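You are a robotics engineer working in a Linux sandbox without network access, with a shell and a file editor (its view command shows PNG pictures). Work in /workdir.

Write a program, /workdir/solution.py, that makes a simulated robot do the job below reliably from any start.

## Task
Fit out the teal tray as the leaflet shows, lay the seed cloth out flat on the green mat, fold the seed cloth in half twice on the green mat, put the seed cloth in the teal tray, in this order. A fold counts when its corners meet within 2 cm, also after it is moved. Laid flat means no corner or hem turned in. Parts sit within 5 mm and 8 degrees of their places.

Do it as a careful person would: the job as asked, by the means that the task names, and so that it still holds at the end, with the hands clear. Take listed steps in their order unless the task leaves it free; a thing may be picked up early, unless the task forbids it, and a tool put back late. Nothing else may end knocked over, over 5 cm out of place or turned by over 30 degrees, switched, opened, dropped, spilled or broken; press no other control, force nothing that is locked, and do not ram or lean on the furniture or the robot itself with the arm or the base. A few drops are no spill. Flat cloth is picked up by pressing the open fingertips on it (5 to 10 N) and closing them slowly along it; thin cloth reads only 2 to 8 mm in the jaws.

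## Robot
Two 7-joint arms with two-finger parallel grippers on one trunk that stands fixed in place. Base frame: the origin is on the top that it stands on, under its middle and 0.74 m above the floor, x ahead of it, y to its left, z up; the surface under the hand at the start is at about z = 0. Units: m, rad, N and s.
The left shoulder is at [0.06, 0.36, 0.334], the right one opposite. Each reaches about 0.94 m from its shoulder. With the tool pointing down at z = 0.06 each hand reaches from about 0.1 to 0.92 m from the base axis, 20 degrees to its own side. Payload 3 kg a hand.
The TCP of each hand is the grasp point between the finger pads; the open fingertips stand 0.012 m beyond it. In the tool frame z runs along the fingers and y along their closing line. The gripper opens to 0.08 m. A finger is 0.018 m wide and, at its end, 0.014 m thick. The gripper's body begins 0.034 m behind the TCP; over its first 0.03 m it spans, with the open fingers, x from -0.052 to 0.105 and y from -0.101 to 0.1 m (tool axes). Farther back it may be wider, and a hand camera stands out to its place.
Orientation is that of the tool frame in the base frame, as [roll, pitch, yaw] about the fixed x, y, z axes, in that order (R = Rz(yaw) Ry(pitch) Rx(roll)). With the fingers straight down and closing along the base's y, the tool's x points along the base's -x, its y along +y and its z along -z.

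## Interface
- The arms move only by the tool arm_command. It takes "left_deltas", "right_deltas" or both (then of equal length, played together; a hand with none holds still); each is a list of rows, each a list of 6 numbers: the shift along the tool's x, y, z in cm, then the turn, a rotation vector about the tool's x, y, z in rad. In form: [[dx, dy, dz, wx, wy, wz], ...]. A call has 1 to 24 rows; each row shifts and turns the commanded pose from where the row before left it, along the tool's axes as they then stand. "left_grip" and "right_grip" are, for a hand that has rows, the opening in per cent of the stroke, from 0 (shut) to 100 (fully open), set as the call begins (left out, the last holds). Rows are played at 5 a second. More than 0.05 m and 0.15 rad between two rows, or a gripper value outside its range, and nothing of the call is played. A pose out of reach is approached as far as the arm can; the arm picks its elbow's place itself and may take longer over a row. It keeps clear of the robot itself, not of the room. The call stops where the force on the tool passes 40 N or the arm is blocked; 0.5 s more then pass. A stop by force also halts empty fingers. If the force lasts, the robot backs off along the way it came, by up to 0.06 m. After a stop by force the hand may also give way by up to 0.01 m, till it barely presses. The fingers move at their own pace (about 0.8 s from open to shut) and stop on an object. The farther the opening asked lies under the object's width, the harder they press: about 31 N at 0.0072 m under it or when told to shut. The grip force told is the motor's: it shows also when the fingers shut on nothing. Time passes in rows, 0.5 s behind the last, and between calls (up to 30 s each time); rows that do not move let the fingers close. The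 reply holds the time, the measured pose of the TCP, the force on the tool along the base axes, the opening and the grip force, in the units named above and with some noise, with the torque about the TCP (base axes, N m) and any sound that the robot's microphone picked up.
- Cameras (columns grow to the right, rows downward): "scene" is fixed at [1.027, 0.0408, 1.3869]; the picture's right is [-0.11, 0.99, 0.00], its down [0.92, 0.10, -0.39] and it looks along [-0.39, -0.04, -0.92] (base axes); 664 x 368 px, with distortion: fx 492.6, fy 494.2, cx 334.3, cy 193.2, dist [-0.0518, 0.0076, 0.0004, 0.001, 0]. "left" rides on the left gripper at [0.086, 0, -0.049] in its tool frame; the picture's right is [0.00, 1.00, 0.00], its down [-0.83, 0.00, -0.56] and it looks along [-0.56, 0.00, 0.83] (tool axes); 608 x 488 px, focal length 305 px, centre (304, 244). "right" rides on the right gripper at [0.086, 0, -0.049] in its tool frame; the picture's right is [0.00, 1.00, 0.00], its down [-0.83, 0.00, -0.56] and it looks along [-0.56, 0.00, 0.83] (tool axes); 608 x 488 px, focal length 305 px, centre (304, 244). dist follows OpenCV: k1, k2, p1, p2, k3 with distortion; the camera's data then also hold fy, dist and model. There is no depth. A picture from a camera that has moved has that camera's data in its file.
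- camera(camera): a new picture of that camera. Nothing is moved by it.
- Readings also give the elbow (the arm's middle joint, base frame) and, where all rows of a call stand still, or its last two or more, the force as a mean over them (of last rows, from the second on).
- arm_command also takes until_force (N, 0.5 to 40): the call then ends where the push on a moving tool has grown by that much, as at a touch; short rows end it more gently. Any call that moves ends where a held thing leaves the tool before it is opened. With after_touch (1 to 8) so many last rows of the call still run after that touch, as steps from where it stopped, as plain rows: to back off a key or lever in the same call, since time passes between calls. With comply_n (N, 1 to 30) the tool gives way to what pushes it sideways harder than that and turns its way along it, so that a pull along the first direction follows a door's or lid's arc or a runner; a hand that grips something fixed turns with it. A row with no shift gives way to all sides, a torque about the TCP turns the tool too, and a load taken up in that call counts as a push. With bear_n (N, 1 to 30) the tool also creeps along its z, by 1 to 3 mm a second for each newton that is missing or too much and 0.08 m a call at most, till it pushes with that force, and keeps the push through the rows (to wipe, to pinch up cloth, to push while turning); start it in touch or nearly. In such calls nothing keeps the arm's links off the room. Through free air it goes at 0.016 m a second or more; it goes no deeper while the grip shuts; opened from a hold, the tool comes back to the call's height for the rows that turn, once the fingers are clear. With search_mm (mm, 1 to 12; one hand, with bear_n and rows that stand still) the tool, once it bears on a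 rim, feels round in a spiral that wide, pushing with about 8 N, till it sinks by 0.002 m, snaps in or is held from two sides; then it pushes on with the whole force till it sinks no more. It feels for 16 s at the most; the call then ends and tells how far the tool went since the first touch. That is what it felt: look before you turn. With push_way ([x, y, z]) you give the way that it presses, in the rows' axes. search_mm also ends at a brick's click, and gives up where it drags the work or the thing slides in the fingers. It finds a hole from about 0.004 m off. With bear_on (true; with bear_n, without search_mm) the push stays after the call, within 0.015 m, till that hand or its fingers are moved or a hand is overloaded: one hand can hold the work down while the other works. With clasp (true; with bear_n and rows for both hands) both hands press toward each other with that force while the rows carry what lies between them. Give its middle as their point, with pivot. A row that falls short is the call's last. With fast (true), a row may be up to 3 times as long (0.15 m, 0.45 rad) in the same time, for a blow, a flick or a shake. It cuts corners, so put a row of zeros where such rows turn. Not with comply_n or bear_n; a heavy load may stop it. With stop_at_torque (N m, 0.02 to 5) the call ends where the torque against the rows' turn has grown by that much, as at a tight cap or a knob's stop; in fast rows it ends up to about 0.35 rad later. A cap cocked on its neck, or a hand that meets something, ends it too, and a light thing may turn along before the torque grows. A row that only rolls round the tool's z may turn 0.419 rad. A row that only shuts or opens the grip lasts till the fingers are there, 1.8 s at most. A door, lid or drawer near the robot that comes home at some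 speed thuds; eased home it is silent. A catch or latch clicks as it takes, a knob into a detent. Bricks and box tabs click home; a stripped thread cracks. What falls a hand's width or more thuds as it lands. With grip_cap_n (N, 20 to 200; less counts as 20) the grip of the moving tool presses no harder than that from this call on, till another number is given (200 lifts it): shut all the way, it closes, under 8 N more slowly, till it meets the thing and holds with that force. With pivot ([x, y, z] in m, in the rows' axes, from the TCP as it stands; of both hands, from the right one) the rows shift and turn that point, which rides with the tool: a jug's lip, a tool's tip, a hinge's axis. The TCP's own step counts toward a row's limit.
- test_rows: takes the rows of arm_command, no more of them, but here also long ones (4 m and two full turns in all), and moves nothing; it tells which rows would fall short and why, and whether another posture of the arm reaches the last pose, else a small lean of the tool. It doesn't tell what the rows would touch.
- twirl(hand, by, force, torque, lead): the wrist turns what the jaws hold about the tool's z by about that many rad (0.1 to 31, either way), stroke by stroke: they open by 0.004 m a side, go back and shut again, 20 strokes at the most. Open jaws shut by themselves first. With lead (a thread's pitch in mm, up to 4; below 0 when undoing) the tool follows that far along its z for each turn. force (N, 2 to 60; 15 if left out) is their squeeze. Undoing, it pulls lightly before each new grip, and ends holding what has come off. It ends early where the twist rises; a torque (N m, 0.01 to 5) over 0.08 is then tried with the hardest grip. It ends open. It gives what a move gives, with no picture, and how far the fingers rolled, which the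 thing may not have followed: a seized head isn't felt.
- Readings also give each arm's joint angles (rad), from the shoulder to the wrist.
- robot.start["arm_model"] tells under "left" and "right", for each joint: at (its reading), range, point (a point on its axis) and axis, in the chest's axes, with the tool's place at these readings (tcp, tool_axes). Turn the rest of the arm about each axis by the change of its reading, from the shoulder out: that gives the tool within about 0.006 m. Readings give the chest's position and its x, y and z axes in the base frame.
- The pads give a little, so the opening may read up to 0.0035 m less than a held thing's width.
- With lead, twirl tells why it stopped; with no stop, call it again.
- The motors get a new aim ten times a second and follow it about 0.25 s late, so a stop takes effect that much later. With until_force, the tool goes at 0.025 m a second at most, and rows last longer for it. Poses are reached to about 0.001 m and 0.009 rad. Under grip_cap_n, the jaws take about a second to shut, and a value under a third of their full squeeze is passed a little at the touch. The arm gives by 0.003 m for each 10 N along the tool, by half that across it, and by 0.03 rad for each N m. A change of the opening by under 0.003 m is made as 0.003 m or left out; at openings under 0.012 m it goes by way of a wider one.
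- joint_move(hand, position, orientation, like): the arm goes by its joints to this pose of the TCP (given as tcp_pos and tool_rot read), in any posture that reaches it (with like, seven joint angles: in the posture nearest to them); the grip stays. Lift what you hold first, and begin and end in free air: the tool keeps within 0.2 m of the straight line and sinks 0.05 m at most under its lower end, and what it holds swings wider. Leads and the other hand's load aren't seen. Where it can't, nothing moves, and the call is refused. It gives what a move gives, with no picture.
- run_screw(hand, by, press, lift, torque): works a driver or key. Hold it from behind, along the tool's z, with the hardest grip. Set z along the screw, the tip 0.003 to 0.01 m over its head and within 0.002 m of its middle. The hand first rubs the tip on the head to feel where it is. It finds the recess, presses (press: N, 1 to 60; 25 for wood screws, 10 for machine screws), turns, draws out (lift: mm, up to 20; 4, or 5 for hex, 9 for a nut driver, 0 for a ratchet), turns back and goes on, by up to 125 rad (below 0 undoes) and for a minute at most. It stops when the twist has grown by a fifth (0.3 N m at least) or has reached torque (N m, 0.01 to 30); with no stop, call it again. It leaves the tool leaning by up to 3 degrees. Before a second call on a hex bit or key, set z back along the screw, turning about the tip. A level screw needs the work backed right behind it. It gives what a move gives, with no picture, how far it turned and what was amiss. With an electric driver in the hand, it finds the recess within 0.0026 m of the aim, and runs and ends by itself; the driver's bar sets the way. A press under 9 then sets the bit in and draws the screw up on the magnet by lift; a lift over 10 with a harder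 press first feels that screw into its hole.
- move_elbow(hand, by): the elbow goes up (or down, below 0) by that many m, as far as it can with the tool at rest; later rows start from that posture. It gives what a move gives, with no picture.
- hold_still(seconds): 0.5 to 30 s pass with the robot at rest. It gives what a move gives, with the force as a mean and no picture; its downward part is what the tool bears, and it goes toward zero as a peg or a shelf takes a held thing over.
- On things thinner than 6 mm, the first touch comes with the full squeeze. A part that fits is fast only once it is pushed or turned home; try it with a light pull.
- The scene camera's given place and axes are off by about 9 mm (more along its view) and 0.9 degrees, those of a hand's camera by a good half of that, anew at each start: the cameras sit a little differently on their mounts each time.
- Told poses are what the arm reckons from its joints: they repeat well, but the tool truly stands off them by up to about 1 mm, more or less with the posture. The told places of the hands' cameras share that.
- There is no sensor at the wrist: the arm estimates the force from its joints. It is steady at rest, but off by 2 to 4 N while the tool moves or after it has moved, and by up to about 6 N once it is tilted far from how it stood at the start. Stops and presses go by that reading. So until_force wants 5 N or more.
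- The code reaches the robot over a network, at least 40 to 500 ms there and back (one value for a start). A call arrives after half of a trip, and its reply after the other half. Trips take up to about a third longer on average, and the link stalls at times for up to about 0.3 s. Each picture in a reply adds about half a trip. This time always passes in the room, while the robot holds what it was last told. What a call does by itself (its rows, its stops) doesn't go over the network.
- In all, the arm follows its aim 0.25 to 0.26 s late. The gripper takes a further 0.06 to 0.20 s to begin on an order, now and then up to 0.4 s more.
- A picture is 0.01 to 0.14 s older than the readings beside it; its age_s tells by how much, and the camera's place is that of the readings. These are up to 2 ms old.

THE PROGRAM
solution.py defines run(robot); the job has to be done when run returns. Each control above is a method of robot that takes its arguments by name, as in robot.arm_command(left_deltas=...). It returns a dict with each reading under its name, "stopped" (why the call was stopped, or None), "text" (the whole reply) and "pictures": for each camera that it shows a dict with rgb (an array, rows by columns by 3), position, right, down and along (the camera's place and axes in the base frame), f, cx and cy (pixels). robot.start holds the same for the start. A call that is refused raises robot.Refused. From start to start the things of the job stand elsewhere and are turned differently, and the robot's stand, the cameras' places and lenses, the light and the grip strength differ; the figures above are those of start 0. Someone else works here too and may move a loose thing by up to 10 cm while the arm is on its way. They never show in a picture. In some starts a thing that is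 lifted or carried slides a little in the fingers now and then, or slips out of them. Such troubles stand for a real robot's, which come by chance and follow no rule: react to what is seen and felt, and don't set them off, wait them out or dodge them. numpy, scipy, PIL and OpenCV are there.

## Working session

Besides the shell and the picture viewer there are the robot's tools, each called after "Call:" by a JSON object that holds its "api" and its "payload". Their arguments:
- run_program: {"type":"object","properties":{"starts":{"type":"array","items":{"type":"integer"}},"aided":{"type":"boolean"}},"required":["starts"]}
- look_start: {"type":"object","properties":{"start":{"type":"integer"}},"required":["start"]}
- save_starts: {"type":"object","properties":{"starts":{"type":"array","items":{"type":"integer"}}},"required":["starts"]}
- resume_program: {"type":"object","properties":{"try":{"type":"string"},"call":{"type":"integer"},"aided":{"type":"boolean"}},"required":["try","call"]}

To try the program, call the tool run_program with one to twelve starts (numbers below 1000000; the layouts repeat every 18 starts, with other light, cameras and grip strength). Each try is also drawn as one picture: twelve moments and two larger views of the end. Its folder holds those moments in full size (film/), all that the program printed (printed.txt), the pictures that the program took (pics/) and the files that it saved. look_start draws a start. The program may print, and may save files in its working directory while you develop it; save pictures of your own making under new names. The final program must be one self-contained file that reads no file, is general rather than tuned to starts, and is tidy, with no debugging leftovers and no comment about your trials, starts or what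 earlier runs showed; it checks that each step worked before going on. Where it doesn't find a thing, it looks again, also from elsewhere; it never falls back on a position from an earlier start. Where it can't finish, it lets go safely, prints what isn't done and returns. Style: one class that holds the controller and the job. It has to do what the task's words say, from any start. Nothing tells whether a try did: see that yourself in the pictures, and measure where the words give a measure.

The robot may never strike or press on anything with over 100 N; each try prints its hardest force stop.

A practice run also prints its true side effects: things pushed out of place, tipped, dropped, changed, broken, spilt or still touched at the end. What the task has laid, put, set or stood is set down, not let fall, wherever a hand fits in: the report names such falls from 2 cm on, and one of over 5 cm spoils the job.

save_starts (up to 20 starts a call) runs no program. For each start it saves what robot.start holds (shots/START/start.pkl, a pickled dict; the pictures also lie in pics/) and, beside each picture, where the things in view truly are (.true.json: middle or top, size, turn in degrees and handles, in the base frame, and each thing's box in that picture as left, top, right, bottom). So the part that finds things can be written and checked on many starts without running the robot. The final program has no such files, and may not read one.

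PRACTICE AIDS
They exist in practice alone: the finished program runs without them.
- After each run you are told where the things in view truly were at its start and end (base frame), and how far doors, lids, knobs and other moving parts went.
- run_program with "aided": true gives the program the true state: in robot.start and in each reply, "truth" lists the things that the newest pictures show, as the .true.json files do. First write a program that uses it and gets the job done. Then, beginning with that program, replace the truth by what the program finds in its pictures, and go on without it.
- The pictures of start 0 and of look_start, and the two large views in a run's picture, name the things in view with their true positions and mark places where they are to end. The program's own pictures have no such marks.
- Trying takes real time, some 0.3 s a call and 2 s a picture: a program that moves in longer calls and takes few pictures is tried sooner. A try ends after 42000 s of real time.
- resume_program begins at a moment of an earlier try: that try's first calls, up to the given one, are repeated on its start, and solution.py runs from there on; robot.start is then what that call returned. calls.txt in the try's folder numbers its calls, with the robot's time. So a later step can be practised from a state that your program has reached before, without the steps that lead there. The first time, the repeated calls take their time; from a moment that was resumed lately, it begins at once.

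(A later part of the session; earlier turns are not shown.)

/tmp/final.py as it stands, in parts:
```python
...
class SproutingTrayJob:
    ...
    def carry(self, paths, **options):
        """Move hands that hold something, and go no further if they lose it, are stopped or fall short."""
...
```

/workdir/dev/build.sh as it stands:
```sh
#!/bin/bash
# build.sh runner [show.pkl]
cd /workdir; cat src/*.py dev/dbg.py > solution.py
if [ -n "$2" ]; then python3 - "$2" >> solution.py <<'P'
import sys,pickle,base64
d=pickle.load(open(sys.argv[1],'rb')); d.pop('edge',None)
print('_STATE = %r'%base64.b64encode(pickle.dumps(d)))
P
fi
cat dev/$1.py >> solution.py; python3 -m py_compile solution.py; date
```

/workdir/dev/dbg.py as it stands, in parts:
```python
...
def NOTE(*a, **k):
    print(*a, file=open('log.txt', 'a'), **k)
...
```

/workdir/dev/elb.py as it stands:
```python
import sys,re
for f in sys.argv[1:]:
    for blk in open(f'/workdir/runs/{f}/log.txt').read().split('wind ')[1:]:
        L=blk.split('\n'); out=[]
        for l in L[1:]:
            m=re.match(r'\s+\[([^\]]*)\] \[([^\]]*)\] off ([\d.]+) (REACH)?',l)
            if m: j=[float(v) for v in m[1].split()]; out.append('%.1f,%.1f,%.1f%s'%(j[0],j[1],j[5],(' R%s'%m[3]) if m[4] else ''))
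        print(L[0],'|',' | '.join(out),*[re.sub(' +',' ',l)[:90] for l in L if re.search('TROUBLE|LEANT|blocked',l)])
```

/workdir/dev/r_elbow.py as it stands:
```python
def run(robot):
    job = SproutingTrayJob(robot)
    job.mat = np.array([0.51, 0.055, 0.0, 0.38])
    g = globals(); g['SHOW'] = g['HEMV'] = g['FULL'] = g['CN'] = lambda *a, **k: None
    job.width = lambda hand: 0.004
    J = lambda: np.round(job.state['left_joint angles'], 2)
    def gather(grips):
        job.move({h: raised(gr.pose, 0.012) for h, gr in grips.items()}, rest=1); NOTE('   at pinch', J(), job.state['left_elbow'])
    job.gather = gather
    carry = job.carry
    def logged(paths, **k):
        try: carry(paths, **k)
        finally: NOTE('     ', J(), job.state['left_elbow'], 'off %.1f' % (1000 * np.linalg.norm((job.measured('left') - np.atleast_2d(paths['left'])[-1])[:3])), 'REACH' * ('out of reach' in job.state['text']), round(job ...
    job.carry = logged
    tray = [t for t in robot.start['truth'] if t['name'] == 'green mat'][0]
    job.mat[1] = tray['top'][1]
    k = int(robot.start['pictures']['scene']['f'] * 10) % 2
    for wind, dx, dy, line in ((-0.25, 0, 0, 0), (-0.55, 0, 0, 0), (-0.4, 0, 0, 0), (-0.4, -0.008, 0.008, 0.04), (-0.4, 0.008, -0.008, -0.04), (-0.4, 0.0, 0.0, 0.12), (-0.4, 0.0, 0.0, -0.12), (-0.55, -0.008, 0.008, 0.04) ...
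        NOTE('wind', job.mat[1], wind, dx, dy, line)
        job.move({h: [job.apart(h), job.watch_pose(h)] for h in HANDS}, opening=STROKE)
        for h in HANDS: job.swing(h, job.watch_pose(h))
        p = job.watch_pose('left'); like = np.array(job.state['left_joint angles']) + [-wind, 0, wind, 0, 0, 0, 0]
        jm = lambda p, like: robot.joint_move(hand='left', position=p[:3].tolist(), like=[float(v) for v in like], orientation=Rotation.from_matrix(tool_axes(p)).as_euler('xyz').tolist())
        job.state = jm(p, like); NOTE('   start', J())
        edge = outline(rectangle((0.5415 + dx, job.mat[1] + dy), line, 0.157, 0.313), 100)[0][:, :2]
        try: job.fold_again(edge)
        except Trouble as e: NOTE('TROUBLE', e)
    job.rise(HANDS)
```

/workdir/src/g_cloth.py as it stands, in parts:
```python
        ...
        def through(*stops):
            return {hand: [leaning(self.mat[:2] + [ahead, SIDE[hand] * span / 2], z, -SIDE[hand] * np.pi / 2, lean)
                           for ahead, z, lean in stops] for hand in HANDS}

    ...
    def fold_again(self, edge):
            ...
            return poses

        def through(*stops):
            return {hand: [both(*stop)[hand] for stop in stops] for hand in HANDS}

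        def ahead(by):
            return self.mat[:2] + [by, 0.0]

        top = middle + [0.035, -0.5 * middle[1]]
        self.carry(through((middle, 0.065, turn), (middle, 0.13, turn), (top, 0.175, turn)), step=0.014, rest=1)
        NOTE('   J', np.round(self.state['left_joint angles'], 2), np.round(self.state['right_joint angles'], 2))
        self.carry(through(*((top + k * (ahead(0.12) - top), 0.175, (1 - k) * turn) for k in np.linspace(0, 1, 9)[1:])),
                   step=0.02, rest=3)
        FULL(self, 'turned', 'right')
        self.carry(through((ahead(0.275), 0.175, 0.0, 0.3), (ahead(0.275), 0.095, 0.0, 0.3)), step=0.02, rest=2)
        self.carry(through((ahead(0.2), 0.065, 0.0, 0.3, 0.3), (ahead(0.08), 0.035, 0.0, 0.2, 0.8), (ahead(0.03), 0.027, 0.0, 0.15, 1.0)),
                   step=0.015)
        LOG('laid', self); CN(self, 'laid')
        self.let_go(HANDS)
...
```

```bash
cd /workdir && cat dev/dbg.py dev/r_all.py; ls runs | tail -5; for d in $(ls runs | grep -E '^(149|150)_'); do echo $d; python3 dev/elb.py $d; done
```

```text
import pickle, time
_T0 = time.time()
_N = [0]
def LOG(tag, job, hands=HANDS):
    s = job.state
    print('%6.1f %-9s' % (s['time'], tag), *['%s %s F%s w%.1f g%.0f |' % (h[0], np.round(np.array(s[h + '_tcp_pos']) * 1000).astype(int), np.round(job.force(h)).astype(int), job.width(h) * 1000, s[h + '_grasp_force']) for h in hands], (s['stopped'] or '')[:110], 'rt%d' % (time.time() - _T0), file=open('log.txt', 'a'))
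FRESH_STARTS = 3
def NOTE(*a, **k):
    print(*a, file=open('log.txt', 'a'), **k)
_move = SproutingTrayJob.move
def move(self, paths, **k):
    goal = {h: np.atleast_2d(p)[-1].copy() for h, p in paths.items()}
    r = _move(self, paths, **k)
    for h in paths:
        if self.state[h + '_elbow'][0] < -0.035 or abs(self.state[h + '_elbow'][1]) > 0.44: NOTE('ELBOW', self.state['time'], h, np.round(self.state[h + '_joint angles'], 2), self.state[h + '_elbow'], np.round(goal[h], 2))
    if 'leant' in self.state['text']: NOTE('LEANT', self.state['time'], {h: np.round(g, 2).tolist() for h, g in goal.items()}, [self.state[h + '_elbow'] for h in HANDS], [l for l in self.state['text'].split('\n') if 'leant' in l])
    if r and 'limit' in r: NOTE('FORCE', k, self.state['text'][:900].replace('\n', ' | '))
    for h in paths:
        off = np.linalg.norm((self.measured(h) - goal[h])[:3])
        if (r or off > 0.008) and 'until_force' not in k and 'bear_n' not in k:
            NOTE('%6.1f SHORT' % self.state['time'], h, np.round(goal[h], 3), 'off %.0f' % (off * 1000), np.round(self.state[h + '_joint angles'], 2), self.state[h + '_elbow'], (r or '')[:150], '||', ' '.join(l for l in self.state['text'].split('\n') if not l.startswith(('left_','right_','time','chest')))[:400])
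    return r
SproutingTrayJob.move = move
_unw = SproutingTrayJob.unwind
def unwind(self):
    e = {h: np.array(self.state[h + '_joint angles']) for h in HANDS}
    _unw(self)
    for h in HANDS:
        if abs(e[h][2]) > 0.55: NOTE('   unwind', h, np.round(e[h], 2), np.round(self.state[h + '_joint angles'], 2), np.round(1000 * (self.measured(h) - self.aim[h])))
SproutingTrayJob.unwind = unwind
_swing = SproutingTrayJob.swing
def swing(self, hand, p):
    t, a = self.state['time'], self.aim[hand]
    _swing(self, hand, p)
    if self.state['time'] == t or self.state['stopped'] or 'leant' in self.state['text']: NOTE('SWING', t, hand, np.round(a, 2), np.round(p, 2), 'refused' if self.state['time'] == t else self.state['text'][-300:].replace('\n', ' | '))
SproutingTrayJob.swing = swing
_look = SproutingTrayJob.look
def look(self, hand):
    cam = self.robot.camera
    class R:
        def camera(_, camera):
            r = cam(camera=camera); self._truth = r.get('truth'); return r
    robot, self.robot = self.robot, R()
    try: v = _look(self, hand)
    finally: self.robot = robot
    self._views = getattr(self, '_views', [])[-3:] + [v]
    return v
SproutingTrayJob.look = look
def TRUE(job, name='seed cloth'):
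    return [t for t in (getattr(job, '_truth', None) or []) if t['name'] == name]
def SHOW(job, edge, poses={}, text='', dy=0):
    _N[0] += 1
    lo = job.mat[:2] - [0.23, 0.25 - dy]
    grid = table_grid(lo, job.mat[:2] + [0.23, 0.25 + dy], 0.001)
    a, b = [sample(v.rgb, project(v, at(grid, 0.002))) for v in job._views[-2:]]
    im = np.clip(np.where(grid[..., 1:] > job.mat[1], a, b), 0, 255).astype(np.uint8)
    px = lambda p: (int(round((p[1] - lo[1]) * 1000)), int(round((p[0] - lo[0]) * 1000)))
    if edge is not None:
        for p in edge[::2]: cv2.circle(im, px(p), 0, (0, 0, 255), -1)
        for t in cloth_tips(edge):
            cv2.putText(im, '%d %.1f' % (t.angle, t.corner), px(t.point), 0, 0.4, (0, 0, 160), 1)
        text += ' area %.2f' % (area_of(edge) / CLOTH ** 2)
        sh = shape_of(edge); NOTE('   shape', np.round(sh.lengths * 1000), np.round(sh.angles), np.round([1000 * d for d, _ in sh.dents]))
    for h, p in poses.items():
        d = tool_axes(p)[:2, 1] * 0.022
        cv2.line(im, px(p[:2] - d), px(p[:2] + d), (255, 0, 0) if h == 'left' else (255, 0, 255), 2)
        cv2.line(im, px(p[:2]), px(p[:2] + tool_axes(p)[:2, 0] * 0.05), (255, 0, 0) if h == 'left' else (255, 0, 255), 1)
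    tr = TRUE(job)
    for t in tr:
        for k, c in enumerate(t['own_corners']): cv2.circle(im, px(c), 4, (255, 120, 0), 2)
        text += ' open %.2f' % t['lies_open']
        c = np.array(t['own_corners'])
        NOTE('   corners', np.round(c * 1000).astype(int).tolist(), 'sides', np.round(np.linalg.norm(c - np.roll(c, 1, 0), axis=1) * 1000), t['lies_open'], t['top_z'])
    cv2.putText(im, '%d %s' % (_N[0], text), (3, 452), 0, 0.7, (255, 255, 0), 2)
    cv2.imwrite('show_%02d.png' % _N[0], im[..., ::-1])
    pickle.dump(dict(edge=edge, truth=tr, mat=job.mat, leaflet=job.leaflet, gains=job.gains, mounts=job.mounts, tray=job.tray, board=job.board, laths=job.laths, label=job.label, poses=poses, aim=job.aim), open('show_%02d.pkl' % _N[0], 'wb'))
    NOTE('show', _N[0], text)
def RESUME(robot):
    import base64
    d = pickle.loads(base64.b64decode(_STATE))
    job = SproutingTrayJob.__new__(SproutingTrayJob)
    st = robot.hold_still(seconds=0.5)
    job.__init__(SimpleNamespace(start=st)); job.robot = robot
    for k in ('mat', 'leaflet', 'gains', 'mounts', 'tray', 'aim', 'board', 'laths', 'label'):
        if k in d: setattr(job, k, d[k])
    job.aim = {h: job.measured(h) for h in HANDS}
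    job._truth = d['truth']
    if job.tray is not None and len(job.tray) == 3: job.tray = pose(job.tray, 0.0155, job.tray[2])
    return job
_S = [0]
def SNAP(job, tag, cams=HANDS):
    _S[0] += 1
    ims = []
    for c in cams:
        r = job.robot.camera(camera=c)
        if r.get('truth'): job._truth = r['truth']
        im = np.array(r['pictures'][c]['rgb'])
        im = im[130:450, 104:504] if c != 'scene' else cv2.resize(im, (577, 320))
        ims.append(im)
    im = np.ascontiguousarray(np.hstack(ims)[..., ::-1])
    cv2.putText(im, '%d %s' % (_S[0], tag), (3, 310), 0, 0.6, (0, 0, 255), 2)
    cv2.imwrite('snap_%02d.png' % _S[0], im)
    for t in TRUE(job): NOTE('   snap', _S[0], tag, np.round(np.array(t['own_corners']) * 1000).astype(int).tolist(), t['lies_open'], t['top_z'])
def CORNERS(job):
    return np.array(TRUE(job)[0]['own_corners'])[:, :2]
def TRUE_TRAY(job):
    for st in (job._truth or []), (job.robot.start.get('truth') or []):
        for t in st:
            if t['name'] == 'teal tray' and 'centre' in t:
                yaw = np.radians(t['yaw'] - 90); job.tray = pose(np.array(t['centre'][:2]) + 0.007 * way(yaw), 0.0155, yaw); return
def TRAYERR(job):
    tt = [t for t in TRUE(job, 'teal tray') if 'top' in t]
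    NOTE('   tray', np.round(job.tray[:2] * 1000, 1), '%.1f' % np.degrees(job.tray[3]), *[(t['top'], t['yaw']) for t in tt])
def PARTS(job):
    NOTE('%6.1f round' % job.state['time'], 'board', None if job.board is None else np.round(job.board[:4], 3), 'rt%d' % (time.time() - _T0))
    if job.tray is not None: TRAYERR(job)
    for l in job.laths: NOTE('     lath', np.round(l[:3] * 1000), np.round(np.degrees(l[3:])), None if job.tray is None else slot_of(l, job.tray), *[(t['centre'], t['yaw'], t['tilt']) for t in TRUE(job, 'bamboo lath') if np.linalg.norm(l[:2] - t['centre'][:2]) < 0.015])
def CN(job, tag, ahead=0.0, look=True):
    if look: job.look('left')
    for t in TRUE(job):
        c = np.array(t['own_corners']); d = np.linalg.norm(c[:, None] - c, axis=-1)[np.triu_indices(4, 1)]
        NOTE('   CN', tag, str(np.round(c * 1000).astype(int).tolist()).replace(' ', ''), 'pairs %.0f %.0f all %.0f' % (*np.sort(d)[:2] * 1000, d.max() * 1000), t['top_z'])
_C = [0]
def CORNERVIEW(job, hand, edge, z):
    _C[0] += 1
    c = four_corners(edge); corner = c[np.argmax(c @ way(-np.pi / 4))]
    t = hem_of(c, 0.0).facing; P = corner + 0.028 * way(t + 0.75 * np.pi)
    job.move({OTHER[hand]: job.rest_pose(OTHER[hand])})
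    views = []
    for p in (pose(P, z + 0.07, t + (np.pi if hand == 'right' else -np.pi)), camera_pose(P, z + 0.14, t + (np.pi if hand == 'right' else -np.pi), -0.59), pose(P, z + 0.07, min(t, 0.1 if hand == 'left' else 1) + np.pi / 2)):
        job.move({hand: [pose(job.aim[hand], 0.2, *job.aim[hand][3:]), pose(p, 0.2, *p[3:]), p]}, rest=1)
        views.append(job.look(hand))
    job.move({hand: pose(job.aim[hand], 0.2, 0.0)})
    for v in views: v.rgb = v.rgb.astype(np.float16)
    pickle.dump(dict(views=[vars(v) for v in views], edge=edge, z=z, truth=TRUE(job), corner=corner, t=t), open('corner_%02d.pkl' % _C[0], 'wb'))
    cv2.imwrite('corner_%02d.png' % _C[0], np.clip(np.hstack([v.rgb[100:420, 124:484] for v in views]), 0, 255).astype(np.uint8)[..., ::-1])
def FULL(job, tag, c):
    _S[0] += 1
    r = job.robot.camera(camera=c); job._truth = r.get('truth') or job._truth
    im = np.ascontiguousarray(np.array(r['pictures'][c]['rgb'])[::-1, ::-1, ::-1])
    cv2.putText(im, '%d %s' % (_S[0], tag), (3, 470), 0, 0.8, (0, 0, 255), 2)
    cv2.imwrite('snap_%02d.png' % _S[0], im); CN(job, tag, 0, False)

def HEMV(job, tag, c='right'):
    _S[0] += 1
    r = job.robot.camera(camera=c); job._truth = r.get('truth') or job._truth
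    im = cv2.resize(np.ascontiguousarray(np.array(r['pictures'][c]['rgb'])[::-1, ::-1, ::-1][30:335, 114:494]), (608, 488))
    cv2.putText(im, '%d %s w%.1f' % (_S[0], tag, 1000 * job.width(c)), (3, 470), 0, 1.0, (0, 0, 255), 2)
    cv2.imwrite('snap_%02d.png' % _S[0], im); CN(job, tag, 0, False)

148_start99
149_start17
150_start0
150_start17
150_start5
149_start17
-0.4 fix 0 | 1.4,0.6,-0.1 | 0.8,0.2,0.3 | -0.2,0.4,0.6 | -0.0,0.9,0.4 | -0.2,0.7,-0.1
0.0 fix 0 | -0.3,0.6,0.7 | -0.5,0.5,0.7 R20.3 TROUBLE a hand could not get to its place
0.4 fix 0 | -0.3,0.6,0.7 | -0.5,0.4,0.6 R8.2 | -0.8,1.1,0.9 | -0.5,1.3,0.7 | -0.8,1.1,0.4
0.0 fix 1 | -0.3,0.6,0.7 | -0.5,0.5,0.7 R7.6 | -0.9,1.1,0.9 | -0.5,1.3,0.7 | -0.8,1.1,0.4
0.4 fix 1 | -0.3,0.6,0.7 | -0.5,0.5,0.7 | -0.9,1.1,0.9 | -0.6,1.3,0.7 | -0.8,1.1,0.5
150_start0
0.005 -0.25 0 0 0 | 0.7,0.4,0.3 | 0.5,0.2,0.4 | -0.5,0.7,0.6 | -0.2,1.0,0.4 | -0.1,0.7,-0.0
0.005 -0.55 0 0 0 | 1.1,0.5,0.1 | 0.8,0.2,0.4 | -0.3,0.5,0.6 | -0.0,0.9,0.4 | -0.0,0.7,-0.1
0.005 -0.4 0 0 0 | 0.9,0.5,0.2 | 0.6,0.2,0.4 | -0.4,0.6,0.6 | -0.1,1.0,0.4 | -0.1,0.7,-0.1
0.005 -0.4 -0.008 0.008 0.04 | 0.9,0.4,0.2 | 0.7,0.2,0.4 | -0.3,0.6,0.6 | -0.1,1.0,0.4 | -0.1,0.7,-0.1
0.005 -0.4 0.008 -0.008 -0.04 | 1.1,0.5,0.1 | 0.7,0.2,0.4 | -0.3,0.6,0.6 | -0.1,1.0,0.4 | -0.1,0.7,-0.1
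0.005 -0.4 0.0 0.0 0.12 | 0.8,0.5,0.3 | 0.6,0.2,0.5 | -0.4,0.6,0.6 | -0.1,1.0,0.4 | -0.1,0.7,-0.1
0.005 -0.4 0.0 0.0 -0.12 | 1.0,0.5,0.1 | 0.6,0.2,0.3 | -0.3,0.6,0.6 | -0.1,1.0,0.4 | -0.1,0.7,-0.1
0.005 -0.55 -0.008 0.008 0.04 | 1.0,0.5,0.2 | 0.7,0.2,0.4 | -0.3,0.5,0.6 | -0.1,1.0,0.4 | -0.1,0.7,-0.1
0.005 -0.55 0.0 0.0 0.12 | 1.0,0.5,0.3 | 0.7,0.2,0.5 | -0.3,0.6,0.6 | -0.1,1.0,0.4 | -0.1,0.7,-0.1
0.005 -0.7 0 0 0 | 1.3,0.5,0.1 | 0.9,0.2,0.4 | -0.2,0.5,0.6 | 0.0,0.9,0.4 | -0.0,0.7,-0.1
150_start17
0.055 -0.25 0 0 0 | 1.4,0.6,-0.1 | 0.8,0.2,0.3 | -0.2,0.4,0.6 | -0.0,0.9,0.4 | -0.2,0.7,-0.1
0.055 -0.55 0 0 0 | 1.4,0.6,-0.1 | 1.9,0.5,0.3 R9.0 | -0.0,0.4,0.6 | -0.1,0.9,0.4 | -0.2,0.7,-0.1
0.055 -0.4 0 0 0 | 1.4,0.6,-0.1 | 1.9,0.5,0.3 R21.9 TROUBLE a hand could not get to its place
0.055 -0.4 -0.008 0.008 0.04 | 1.4,0.6,-0.1 | 1.8,0.3,0.2 R35.8 LEANT 158.2 {'left': [0.51, 0.17, 0.36, -1.57, -0.05, 0.0], 'right': [0.51, -0.06, 0.36, 1 TROUBLE a hand could not get to its place
0.055 -0.4 0.008 -0.008 -0.04 | 1.3,0.6,-0.1 | 0.8,0.2,0.3 R15.4 | -0.3,0.4,0.6 | -0.1,0.9,0.4 | -0.2,0.7,-0.1
0.055 -0.4 0.0 0.0 0.12 | 1.2,0.5,0.1 | 1.8,0.4,0.2 R45.3 TROUBLE a hand could not get to its place
0.055 -0.4 0.0 0.0 -0.12 | -0.1,0.5,0.4 | -0.2,0.2,0.4 | -0.8,1.0,0.8 | -0.5,1.2,0.6 | -0.6,0.9,0.2
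0.055 -0.55 -0.008 0.008 0.04 | 1.4,0.6,-0.1 | 0.9,0.2,0.3 R7.9 | -0.1,0.4,0.6 | -0.1,0.9,0.4 | -0.2,0.7,-0.1
0.055 -0.55 0.0 0.0 0.12 | 1.2,0.5,0.1 | 0.9,0.2,0.3 R32.6 TROUBLE a hand could not get to its place
0.055 -0.7 0 0 0 | 1.4,0.6,-0.1 | 0.9,0.2,0.3 | -0.1,0.4,0.6 | -0.0,0.9,0.4 | -0.2,0.7,-0.1
150_start5
-0.095 -0.25 0 0 0 | 0.9,0.6,0.4 | 0.6,0.3,0.5 | -0.2,0.8,0.7 | 0.0,1.1,0.5 | 0.1,0.8,0.0
-0.095 -0.55 0 0 0 | 1.3,0.6,0.2 | 1.0,0.3,0.4 | 0.0,0.6,0.6 | 0.2,1.1,0.5 | 0.2,0.7,-0.0
-0.095 -0.4 0 0 0 | 1.2,0.6,0.2 | 0.9,0.3,0.4 | -0.0,0.6,0.6 | 0.2,1.1,0.5 | 0.2,0.8,-0.0
-0.095 -0.4 -0.008 0.008 0.04 | 1.3,0.6,0.2 | 1.0,0.3,0.4 | -0.0,0.6,0.6 | 0.2,1.1,0.5 | 0.2,0.7,-0.0
-0.095 -0.4 0.008 -0.008 -0.04 | 1.3,0.7,0.2 | 1.0,0.3,0.4 | 0.1,0.6,0.6 | 0.2,1.1,0.5 | 0.2,0.7,-0.0
-0.095 -0.4 0.0 0.0 0.12 | 1.4,0.6,0.3 | 1.1,0.3,0.5 | 0.1,0.6,0.6 | 0.2,1.1,0.5 | 0.3,0.7,-0.0
-0.095 -0.4 0.0 0.0 -0.12 | 1.4,0.7,0.1 | 1.1,0.3,0.3 | 0.1,0.6,0.6 | 0.2,1.0,0.5 | 0.3,0.7,-0.0
-0.095 -0.55 -0.008 0.008 0.04 | 1.0,0.6,0.3 | 0.8,0.3,0.5 | -0.1,0.7,0.6 | 0.1,1.1,0.5 | 0.2,0.8,0.0
-0.095 -0.55 0.0 0.0 0.12 | 1.1,0.6,0.4 | 0.8,0.3,0.5 | -0.1,0.7,0.6 | 0.1,1.1,0.5 | 0.2,0.8,-0.0
-0.095 -0.7 0 0 0 | 1.5,0.7,0.1 | 1.2,0.3,0.4 | 0.2,0.6,0.6 | 0.3,1.0,0.5 | 0.3,0.7,-0.0
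```

```bash
cd /workdir && python3 dev/final.py dev/old/final_150.py && cp -r src dev/old/src_150 && python3 - <<'P'
s=open('src/g_cloth.py').read()
old="""        top = middle + [0.035, -0.5 * middle[1]]
        self.carry(through((middle, 0.065, turn), (middle, 0.13, turn), (top, 0.175, turn)), step=0.014, rest=1)
"""
new="""        top = np.array([middle[0] + 0.04, min(middle[1], 0.0) / 2])
        halfway = np.array([middle[0] + 0.01, min(middle[1], 0.025)])
        self.carry(through((middle, 0.065, turn), (halfway, 0.13, turn), (top, 0.175, turn)), step=0.014, rest=1)
"""
assert old in s
open('src/g_cloth.py','w').write(s.replace(old,new))
s=open('dev/r_elbow.py').read()
import re
i=s.index("    for wind, dx"); j=s.index("\n",i)
s=s[:i]+"    for wind, dx, dy, line in ((0,0,0,0), (0.4,0,0,0), (-0.4,0,0,0), (0,-0.008,0.008,0.04), (0.4,-0.008,0.008,0.04), (-0.4,-0.008,0.008,0.04), (0,0,0,0.12), (0.4,0,0,0.12), (-0.4,0,0,0.12), (0,0,0,-0.12), (0,0.008,-0.008,-0.04), (0.0,0.015,0.008,0.0)):"+s[j:]
open('dev/r_elbow.py','w').write(s)
P
dev/build.sh r_elbow
```

```text
2092 lines; longest 155
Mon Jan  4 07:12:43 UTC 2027
```

Call:
{"api": "run_program", "payload": {"starts": [17,2], "aided": true}}

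```text
start 17: the program ran to its end; ended at 578 s after 270 calls; force stops 0; side effects: none; picture: runs/151_start17/film.png
truly, at the start (base frame, m): teal tray middle [0.522, 0.37, 0.016], turned 86.0 degrees; bamboo lath middle [0.461, -0.39, 0.012], turned -86.0 degrees; bamboo lath middle [0.539, -0.297, 0.022], turned 95.0 degrees; bamboo lath middle [0.535, -0.243, 0.022], turned 95.0 degrees; bamboo lath middle [0.529, -0.156, 0.006], turned -85.0 degrees; white seed label middle [0.366, -0.255, 0.049], turned 95.0 degrees; seed cloth middle [0.513, 0.03, 0.025], its own corners [[0.621, 0.017, 0.031], [0.548, 0.04, 0.001], [0.424, 0.037, 0.001], [0.541, 0.002, 0.033]], 15% lying open; green mat top [0.51, 0.055, 0.0], turned 90.0 degrees; teal tray top [0.529, 0.37, 0.016], turned 86.0 degrees; parts board middle [0.507, -0.273, 0.014], turned 95.0 degrees; leaflet middle [0.189, 0.063, 0.133], turned 84.0 degrees
truly, at the end (base frame, m): teal tray middle [0.522, 0.37, 0.016], turned 86.0 degrees; bamboo lath middle [0.461, -0.39, 0.012], turned -86.0 degrees; bamboo lath middle [0.539, -0.297, 0.022], turned 95.0 degrees; bamboo lath middle [0.535, -0.243, 0.022], turned 95.0 degrees; bamboo lath middle [0.529, -0.156, 0.006], turned -85.0 degrees; seed cloth middle [0.638, -0.019, 0.005], its own corners [[0.533, 0.113, 0.001], [0.647, 0.055, 0.001], [0.761, -0.082, -0.088], [0.619, 0.045, 0.014]], 34% lying open; green mat top [0.51, 0.055, 0.0], turned 90.0 degrees; teal tray top [0.529, 0.37, 0.016], turned 86.0 degrees; parts board middle [0.507, -0.273, 0.014], turned 95.0 degrees; leaflet middle [0.189, 0.063, 0.133], turned 84.0 degrees

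start 2: the program ran to its end; ended at 617 s after 255 calls; force stops 0; side effects: none; picture: runs/151_start2/film.png
truly, at the start (base frame, m): teal tray middle [0.536, 0.38, 0.016], turned 88.0 degrees; bamboo lath middle [0.459, -0.391, 0.006], turned -82.0 degrees; bamboo lath middle [0.56, -0.287, 0.022], turned 90.0 degrees; bamboo lath middle [0.56, -0.233, 0.022], turned 90.0 degrees; bamboo lath middle [0.537, -0.169, 0.022], turned -90.0 degrees; white seed label middle [0.391, -0.23, 0.049], turned 90.0 degrees; seed cloth middle [0.506, 0.066, 0.024], its own corners [[0.611, 0.073, 0.005], [0.519, 0.092, 0.001], [0.425, 0.088, 0.001], [0.503, 0.024, 0.001]], 16% lying open; green mat top [0.51, 0.055, 0.0], turned 90.0 degrees; teal tray top [0.542, 0.38, 0.016], turned 88.0 degrees; parts board middle [0.53, -0.26, 0.014], turned 90.0 degrees
truly, at the end (base frame, m): teal tray middle [0.536, 0.38, 0.016], turned 88.0 degrees; bamboo lath middle [0.459, -0.391, 0.006], turned -82.0 degrees; bamboo lath middle [0.56, -0.287, 0.022], turned 90.0 degrees; bamboo lath middle [0.56, -0.233, 0.022], turned 90.0 degrees; bamboo lath middle [0.537, -0.169, 0.022], turned -90.0 degrees; seed cloth middle [0.562, -0.038, 0.019], its own corners [[0.55, 0.058, 0.014], [0.556, 0.021, 0.001], [0.564, -0.064, 0.001], [0.703, -0.022, 0.008]], 27% lying open; green mat top [0.51, 0.055, 0.0], turned 90.0 degrees; teal tray top [0.542, 0.38, 0.016], turned 88.0 degrees; parts board middle [0.53, -0.26, 0.014], turned 90.0 degrees; leaflet middle [0.208, 0.024, 0.133], turned 82.0 degrees
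```

```bash
cd /workdir && python3 dev/elb.py 151_start17 151_start2; grep -hE "SHORT|LEANT" runs/151_*/log.txt | cut -c1-420 | head -30
```

```text
0.055 0 0 0 0 | -0.3,0.6,0.7 | -0.4,0.5,0.7 | -0.9,1.1,0.9 | -0.6,1.3,0.7 | -0.8,1.1,0.5
0.055 0.4 0 0 0 | -0.3,0.6,0.7 | -0.4,0.5,0.7 R15.0 | -0.9,1.1,0.9 | -0.5,1.3,0.7 | -0.8,1.1,0.4
0.055 -0.4 0 0 0 | 1.4,0.6,-0.1 | 0.8,0.2,0.3 R17.1 | -0.3,0.5,0.6 | -0.1,0.9,0.4 | -0.2,0.7,-0.1
0.055 0 -0.008 0.008 0.04 | -0.5,0.7,0.8 | -0.5,0.7,0.9 R31.2 TROUBLE a hand could not get to its place
0.055 0.4 -0.008 0.008 0.04 | -1.6,-0.6,-0.1 | -1.5,-0.4,0.3 | -2.3,-0.3,0.5 R38.9 TROUBLE a hand could not get to its place
0.055 -0.4 -0.008 0.008 0.04 | 1.4,0.6,-0.1 | 0.9,0.2,0.4 | -0.2,0.4,0.6 | -0.1,0.9,0.4 | -0.2,0.7,-0.1
0.055 0 0 0 0.12 | 1.2,0.5,0.1 | 0.8,0.2,0.4 R26.4 TROUBLE a hand could not get to its place
0.055 0.4 0 0 0.12 | -0.5,0.9,1.0 | -0.5,0.9,1.1 R14.5 | -0.9,1.3,1.1 | -0.6,1.5,0.8 | -0.9,1.3,0.6
0.055 -0.4 0 0 0.12 | 1.2,0.5,0.1 | 0.9,0.2,0.3 R51.9 TROUBLE a hand could not get to its place
0.055 0 0 0 -0.12 | -0.1,0.5,0.4 | -0.2,0.3,0.5 | -0.8,1.0,0.8 | -0.5,1.2,0.6 | -0.6,0.9,0.2
0.055 0 0.008 -0.008 -0.04 | -0.0,0.5,0.5 | -0.1,0.3,0.5 R3.3 | -0.8,1.0,0.8 | -0.5,1.2,0.6 | -0.6,0.9,0.2
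0.055 0.0 0.015 0.008 0.0 | -0.1,0.5,0.5 | -0.2,0.4,0.6 R15.3 | -0.8,1.0,0.8 | -0.5,1.3,0.6 | -0.7,1.0,0.3
0.055 0 0 0 0 | -0.3,0.6,0.7 | -0.4,0.5,0.7 | -0.9,1.1,0.9 | -0.6,1.4,0.7 | -0.8,1.1,0.5
0.055 0.4 0 0 0 | -0.3,0.6,0.7 | 1.4,0.3,0.3 | 0.2,0.4,0.7 | -0.0,0.9,0.4 | -0.2,0.7,-0.1
0.055 -0.4 0 0 0 | 1.4,0.6,-0.1 | 0.9,0.2,0.3 R16.5 | -0.3,0.5,0.6 | -0.1,0.9,0.4 | -0.2,0.7,-0.1
0.055 0 -0.008 0.008 0.04 | -0.5,0.7,0.8 | -0.5,0.7,0.9 R41.9 TROUBLE a hand could not get to its place
0.055 0.4 -0.008 0.008 0.04 | -1.6,-0.6,-0.2 | -1.5,-0.4,0.2 R53.4 TROUBLE a hand could not get to its place
0.055 -0.4 -0.008 0.008 0.04 | 1.4,0.6,-0.1 | 0.9,0.2,0.3 R27.2 TROUBLE a hand could not get to its place
0.055 0 0 0 0.12 | 1.2,0.5,0.1 | 1.6,0.4,0.2 R62.6 TROUBLE a hand could not get to its place
0.055 0.4 0 0 0.12 | -0.5,0.9,1.0 | -0.5,0.9,1.1 R14.7 | -0.9,1.3,1.1 | -0.6,1.5,0.8 | -0.9,1.3,0.6
0.055 -0.4 0 0 0.12 | 1.2,0.5,0.1 | 0.9,0.2,0.3 R52.3 TROUBLE a hand could not get to its place
0.055 0 0 0 -0.12 | -0.1,0.5,0.4 | -0.2,0.3,0.5 R27.1 TROUBLE a hand could not get to its place
0.055 0 0.008 -0.008 -0.04 | -0.0,0.5,0.5 | -0.1,0.3,0.5 R38.9 TROUBLE a hand could not get to its place
0.055 0.0 0.015 0.008 0.0 | -0.1,0.5,0.5 | -0.2,0.4,0.6 | -0.8,1.0,0.8 | -0.5,1.2,0.6 | -0.7,1.0,0.3
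  90.4 SHORT left [ 0.511 -0.     0.183  0.     0.38   0.   ] off 15 [-0.4   0.5   1.11  2.25 -1.22  0.7   1.59] [0.257, 0.3638, 0.5937]  || left hand out of reach, approached as far as the arm can: row 13 (row 13: the arm would meet the other arm; short by 0.003 m and 0.0 rad) left joints allow a turn about the tool's z of: [5.236, -0.524] right joints allow a turn about the tool's z of: [0.0, -0.873]
  90.4 SHORT right [0.628 0.    0.175 3.142 0.3   0.   ] off 12 [ 0.83  0.76 -0.4   1.4   0.42  1.33 -2.81] [0.2681, -0.181, 0.5119]  || left hand out of reach, approached as far as the arm can: row 13 (row 13: the arm would meet the other arm; short by 0.003 m and 0.0 rad) left joints allow a turn about the tool's z of: [5.236, -0.524] right joints allow a turn about the tool's z of: [0.0, -0.873]
 144.3 SHORT left [ 0.511 -0.     0.183  0.     0.38   0.   ] off 17 [ 0.84  0.22 -0.17  2.33 -0.6   0.35  1.22] [0.1702, 0.258, 0.6238]  || left hand out of reach, approached as far as the arm can: row 13 (row 13: the arm would meet the other arm; short by 0.004 m and 0.0 rad) left joints allow a turn about the tool's z of: [5.061, -1.92] right joints allow a turn about the tool's z of: [0.0, -0.873]
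 144.3 SHORT right [0.628 0.    0.175 3.142 0.3   0.   ] off 12 [ 0.88  0.77 -0.47  1.4   0.48  1.35 -2.84] [0.263, -0.1743, 0.5089]  || left hand out of reach, approached as far as the arm can: row 13 (row 13: the arm would meet the other arm; short by 0.004 m and 0.0 rad) left joints allow a turn about the tool's z of: [5.061, -1.92] right joints allow a turn about the tool's z of: [0.0, -0.873]
 197.0 SHORT left [ 0.503 -0.002  0.183  0.04   0.38   0.   ] off 31 [-0.52  0.68  1.28  2.28 -1.41  0.87  1.73] [0.2869, 0.3999, 0.565]  || left hand out of reach, approached as far as the arm can: row 12 (row 12: the arm would meet the other arm; short by 0.004 m and 0.0 rad) left joints allow a turn about the tool's z of: [5.236, -0.349] right joints allow a turn about the tool's z of: [0.0, -0.873]
 197.0 SHORT right [6.200e-01 2.000e-03 1.750e-01 3.182e+00 3.000e-01 0.000e+00] off 24 [ 0.99  0.79 -0.58  1.45  0.54  1.33 -2.9 ] [0.2481, -0.157, 0.508]  || left hand out of reach, approached as far as the arm can: row 12 (row 12: the arm would meet the other arm; short by 0.004 m and 0.0 rad) left joints allow a turn about the tool's z of: [5.236, -0.349] right joints allow a turn about the tool's z of: [0.0, -0.
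 242.2 SHORT left [ 0.63   0.114  0.183 -1.571  0.38   0.   ] off 39 [-2.34 -0.29  2.78  2.19  0.76  0.53 -1.39] [0.195, 0.2629, 0.6151]  || left hand out of reach, approached as far as the arm can: row 13 (row 13: the arm would meet the other arm; short by 0.006 m and 0.052 rad) left joints allow a turn about the tool's z of: [2.269, -2.094] right joints allow a turn about the tool's z of: [1.571, -2.793]
 242.2 SHORT right [ 0.63  -0.004  0.175  1.571  0.3    0.   ] off 8 [ 0.32  0.54  0.2   1.76  0.26  0.81 -1.56] [0.2751, -0.272, 0.5639]  || left hand out of reach, approached as far as the arm can: row 13 (row 13: the arm would meet the other arm; short by 0.006 m and 0.052 rad) left joints allow a turn about the tool's z of: [2.269, -2.094] right joints allow a turn about the tool's z of: [1.571, -2.793]
 331.1 SHORT left [ 0.511 -0.007  0.183  0.12   0.38   0.   ] off 26 [ 0.85  0.24 -0.16  2.31 -0.64  0.4   1.38] [0.1721, 0.2519, 0.6221]  || left hand out of reach, approached as far as the arm can: row 12 (row 12: the arm would meet the other arm; short by 0.003 m and 0.0 rad) left joints allow a turn about the tool's z of: [0.349, -0.698] right joints allow a turn about the tool's z of: [0.0, -0.873]
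 331.1 SHORT right [0.628 0.007 0.175 3.262 0.3   0.   ] off 24 [ 0.81  0.76 -0.34  1.4   0.36  1.32 -2.88] [0.2679, -0.1799, 0.509]  || left hand out of reach, approached as far as the arm can: row 12 (row 12: the arm would meet the other arm; short by 0.003 m and 0.0 rad) left joints allow a turn about the tool's z of: [0.349, -0.698] right joints allow a turn about the tool's z of: [0.0, -0.873]
 368.4 SHORT left [ 0.511 -0.007  0.183  0.12   0.38   0.   ] off 14 [-0.54  0.88  1.38  2.2  -1.48  1.09  1.77] [0.3181, 0.4211, 0.5239]  || left hand out of reach, approached as far as the arm can: row 13 (row 13: the arm would meet the other arm; short by 0.003 m and 0.0 rad) left joints allow a turn about the tool's z of: [5.411, -0.349] right joints allow a turn about the tool's z of: [0.0, -0.873]
 368.4 SHORT right [0.628 0.007 0.175 3.262 0.3   0.   ] off 12 [ 0.68  0.74 -0.18  1.37  0.25  1.33 -2.83] [0.2811, -0.1991, 0.5121]  || left hand out of reach, approached as far as the arm can: row 13 (row 13: the arm would meet the other arm; short by 0.003 m and 0.0 rad) left joints allow a turn about the tool's z of: [5.411, -0.349] right joints allow a turn about the tool's z of: [0.0, -0.873]
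 421.7 SHORT left [ 0.511 -0.007  0.183  0.12   0.38   0.   ] off 52 [ 0.88  0.25 -0.2   2.36 -0.71  0.35  1.46] [0.1731, 0.25, 0.6201]  || left hand out of reach, approached as far as the arm can: row 10 (row 10: the arm would meet the other arm; short by 0.005 m and 0.0 rad) left joints allow a turn about the tool's z of: [2.793, -1.571] right joints allow a turn about the tool's z of: [0.0, -0.873]
 421.7 SHORT right [0.628 0.007 0.175 3.262 0.3   0.   ] off 48 [ 0.99  0.83 -0.56  1.41  0.54  1.33 -2.95] [0.2499, -0.1489, 0.4949]  || left hand out of reach, approached as far as the arm can: row 10 (row 10: the arm would meet the other arm; short by 0.005 m and 0.0 rad) left joints allow a turn about the tool's z of: [2.793, -1.571] right joints allow a turn about the tool's z of: [0.0, -0.873]
 562.3 SHORT left [0.526 0.    0.183 0.    0.38  0.   ] off 15 [-0.2   0.39  0.87  2.23 -1.08  0.58  1.49] [0.239, 0.3311, 0.606]  || left hand out of reach, approached as far as the arm can: row 13 (row 13: the arm would meet the other arm; short by 0.003 m and 0.0 rad) left joints allow a turn about the tool's z of: [2.443, -0.698] right joints allow a turn about the tool's z of: [0.0, -0.873]
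 562.3 SHORT right [ 0.643 -0.     0.175  3.142  0.3    0.   ] off 12 [ 0.74  0.79 -0.3   1.32  0.36  1.35 -2.78] [0.284, -0.191, 0.501]  || left hand out of reach, approached as far as the arm can: row 13 (row 13: the arm would meet the other arm; short by 0.003 m and 0.0 rad) left joints allow a turn about the tool's z of: [2.443, -0.698] right joints allow a turn about the tool's z of: [0.0, -0.873]
 162.7 SHORT left [ 0.511 -0.     0.183  0.     0.38   0.   ] off 17 [ 0.86  0.22 -0.19  2.33 -0.6   0.35  1.22] [0.1701, 0.257, 0.6239]  || left hand out of reach, approached as far as the arm can: row 13 (row 13: the arm would meet the other arm; short by 0.004 m and 0.0 rad) left joints allow a turn about the tool's z of: [5.061, -1.92] right joints allow a turn about the tool's z of: [0.0, -0.873]
 162.7 SHORT right [0.628 0.    0.175 3.142 0.3   0.   ] off 12 [ 0.86  0.76 -0.44  1.4   0.44  1.34 -2.82] [0.2651, -0.1769, 0.511]  || left hand out of reach, approached as far as the arm can: row 13 (row 13: the arm would meet the other arm; short by 0.004 m and 0.0 rad) left joints allow a turn about the tool's z of: [5.061, -1.92] right joints allow a turn about the tool's z of: [0.0, -0.873]
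 220.6 SHORT left [ 0.503 -0.002  0.183  0.04   0.38   0.   ] off 42 [-0.53  0.68  1.27  2.3  -1.43  0.86  1.75] [0.288, 0.4022, 0.564]  || left hand out of reach, approached as far as the arm can: row 11 (row 11: the arm would meet the other arm; short by 0.004 m and 0.0 rad) left joints allow a turn about the tool's z of: [5.411, -0.349] right joints allow a turn about the tool's z of: [0.0, -0.873]
 220.6 SHORT right [6.200e-01 2.000e-03 1.750e-01 3.182e+00 3.000e-01 0.000e+00] off 36 [ 1.    0.8  -0.57  1.46  0.56  1.32 -2.9 ] [0.247, -0.1538, 0.506]  || left hand out of reach, approached as far as the arm can: row 11 (row 11: the arm would meet the other arm; short by 0.004 m and 0.0 rad) left joints allow a turn about the tool's z of: [5.411, -0.349] right joints allow a turn about the tool's z of: [0.0, -0.
 265.5 SHORT left [ 0.503 -0.002  0.183  0.04   0.38   0.   ] off 53 [-1.46 -0.39  2.22  2.45  0.07  0.19  0.82] [0.106, 0.188, 0.608]  || left hand out of reach, approached as far as the arm can: row 10 (row 10: the arm would meet the other arm; short by 0.004 m and 0.0 rad) left joints allow a turn about the tool's z of: [1.745, -1.745] right joints allow a turn about the tool's z of: [0.175, -0.873]
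 265.5 SHORT right [6.200e-01 2.000e-03 1.750e-01 3.182e+00 3.000e-01 0.000e+00] off 47 [ 1.1   0.85 -0.7   1.46  0.66  1.34 -2.94] [0.2351, -0.136, 0.4951]  || left hand out of reach, approached as far as the arm can: row 10 (row 10: the arm would meet the other arm; short by 0.004 m and 0.0 rad) left joints allow a turn about the tool's z of: [1.745, -1.745] right joints allow a turn about the tool's z of: [0.175, 
 314.2 SHORT left [ 0.503 -0.002  0.183  0.04   0.38   0.   ] off 27 [ 0.92  0.22 -0.24  2.36 -0.62  0.34  1.3 ] [0.1649, 0.254, 0.625]  || left hand out of reach, approached as far as the arm can: row 12 (row 12: the arm would meet the other arm; short by 0.003 m and 0.0 rad) left joints allow a turn about the tool's z of: [4.363, -1.92] right joints allow a turn about the tool's z of: [0.0, -0.873]
 314.2 SHORT right [6.200e-01 2.000e-03 1.750e-01 3.182e+00 3.000e-01 0.000e+00] off 24 [ 0.94  0.77 -0.52  1.44  0.5   1.33 -2.88] [0.2529, -0.1641, 0.5111]  || left hand out of reach, approached as far as the arm can: row 12 (row 12: the arm would meet the other arm; short by 0.003 m and 0.0 rad) left joints allow a turn about the tool's z of: [4.363, -1.92] right joints allow a turn about the tool's z of: [0.0, -0
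 361.5 SHORT left [ 0.511 -0.007  0.183  0.12   0.38   0.   ] off 63 [ 1.64  0.41 -0.88  2.42  0.03  0.22  0.93] [0.1108, 0.1821, 0.603]  || left hand out of reach, approached as far as the arm can: row 9 (row 9: the arm would meet the other arm; short by 0.003 m and 0.0 rad) left joints allow a turn about the tool's z of: [1.222, -1.571] right joints allow a turn about the tool's z of: [0.0, -0.698]
 361.5 SHORT right [0.628 0.007 0.175 3.262 0.3   0.   ] off 61 [ 1.04  0.85 -0.6   1.42  0.58  1.32 -2.96] [0.244, -0.1401, 0.49]  || left hand out of reach, approached as far as the arm can: row 9 (row 9: the arm would meet the other arm; short by 0.003 m and 0.0 rad) left joints allow a turn about the tool's z of: [1.222, -1.571] right joints allow a turn about the tool's z of: [0.0, -0.698]
 407.8 SHORT left [ 0.511 -0.007  0.183  0.12   0.38   0.   ] off 15 [-0.54  0.87  1.38  2.2  -1.48  1.09  1.78] [0.3179, 0.4211, 0.5251]  || left hand out of reach, approached as far as the arm can: row 13 (row 13: the arm would meet the other arm; short by 0.003 m and 0.0 rad) left joints allow a turn about the tool's z of: [5.411, -0.349] right joints allow a turn about the tool's z of: [0.0, -0.873]
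 407.8 SHORT right [0.628 0.007 0.175 3.262 0.3   0.   ] off 11 [ 0.68  0.74 -0.18  1.37  0.25  1.33 -2.82] [0.2821, -0.1999, 0.512]  || left hand out of reach, approached as far as the arm can: row 13 (row 13: the arm would meet the other arm; short by 0.003 m and 0.0 rad) left joints allow a turn about the tool's z of: [5.411, -0.349] right joints allow a turn about the tool's z of: [0.0, -0.873]
 477.8 SHORT left [ 0.511 -0.007  0.183  0.12   0.38   0.   ] off 52 [ 0.88  0.25 -0.2   2.36 -0.72  0.34  1.46] [0.1729, 0.249, 0.62]  || left hand out of reach, approached as far as the arm can: row 10 (row 10: the arm would meet the other arm; short by 0.005 m and 0.0 rad) left joints allow a turn about the tool's z of: [3.84, -1.745] right joints allow a turn about the tool's z of: [0.0, -0.873]
 477.8 SHORT right [0.628 0.007 0.175 3.262 0.3   0.   ] off 48 [ 0.97  0.82 -0.52  1.42  0.51  1.32 -2.93] [0.2521, -0.1529, 0.498]  || left hand out of reach, approached as far as the arm can: row 10 (row 10: the arm would meet the other arm; short by 0.005 m and 0.0 rad) left joints allow a turn about the tool's z of: [3.84, -1.745] right joints allow a turn about the tool's z of: [0.0, -0.873]
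```

```bash
cd /workdir && python3 - <<'P'
s=open('src/g_cloth.py').read()
old="""        top = np.array([middle[0] + 0.04, min(middle[1], 0.0) / 2])
        halfway = np.array([middle[0] + 0.01, min(middle[1], 0.025)])
        self.carry(through((middle, 0.065, turn), (halfway, 0.13, turn), (top, 0.175, turn)), step=0.014, rest=1)
        NOTE('   J', np.round(self.state['left_joint angles'], 2), np.round(self.state['right_joint angles'], 2))
        self.carry(through(*((top + k * (ahead(0.12) - top), 0.175, (1 - k) * turn) for k in np.linspace(0, 1, 9)[1:])),
                   step=0.02, rest=3)
"""
new="""        # The turn begins on the way up, which keeps the left wrist clear of the right forearm.
        top, yaw = middle + [0.035, -0.5 * min(middle[1], 0.0)], min(turn, 1.3)
        self.carry(through((middle, 0.065, turn), (middle, 0.13, min(turn, 1.5)), (top, 0.175, yaw)), step=0.014, rest=1)
        NOTE('   J', np.round(self.state['left_joint angles'], 2), np.round(self.state['right_joint angles'], 2))
        self.carry(through(*((top + k * (ahead(0.12) - top), 0.175, (1 - k) * yaw) for k in np.linspace(0, 1, 9)[1:])),
                   step=0.02, rest=3)
"""
assert old in s
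open('src/g_cloth.py','w').write(s.replace(old,new))
P
dev/build.sh r_elbow
```

```text
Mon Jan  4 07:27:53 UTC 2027
```

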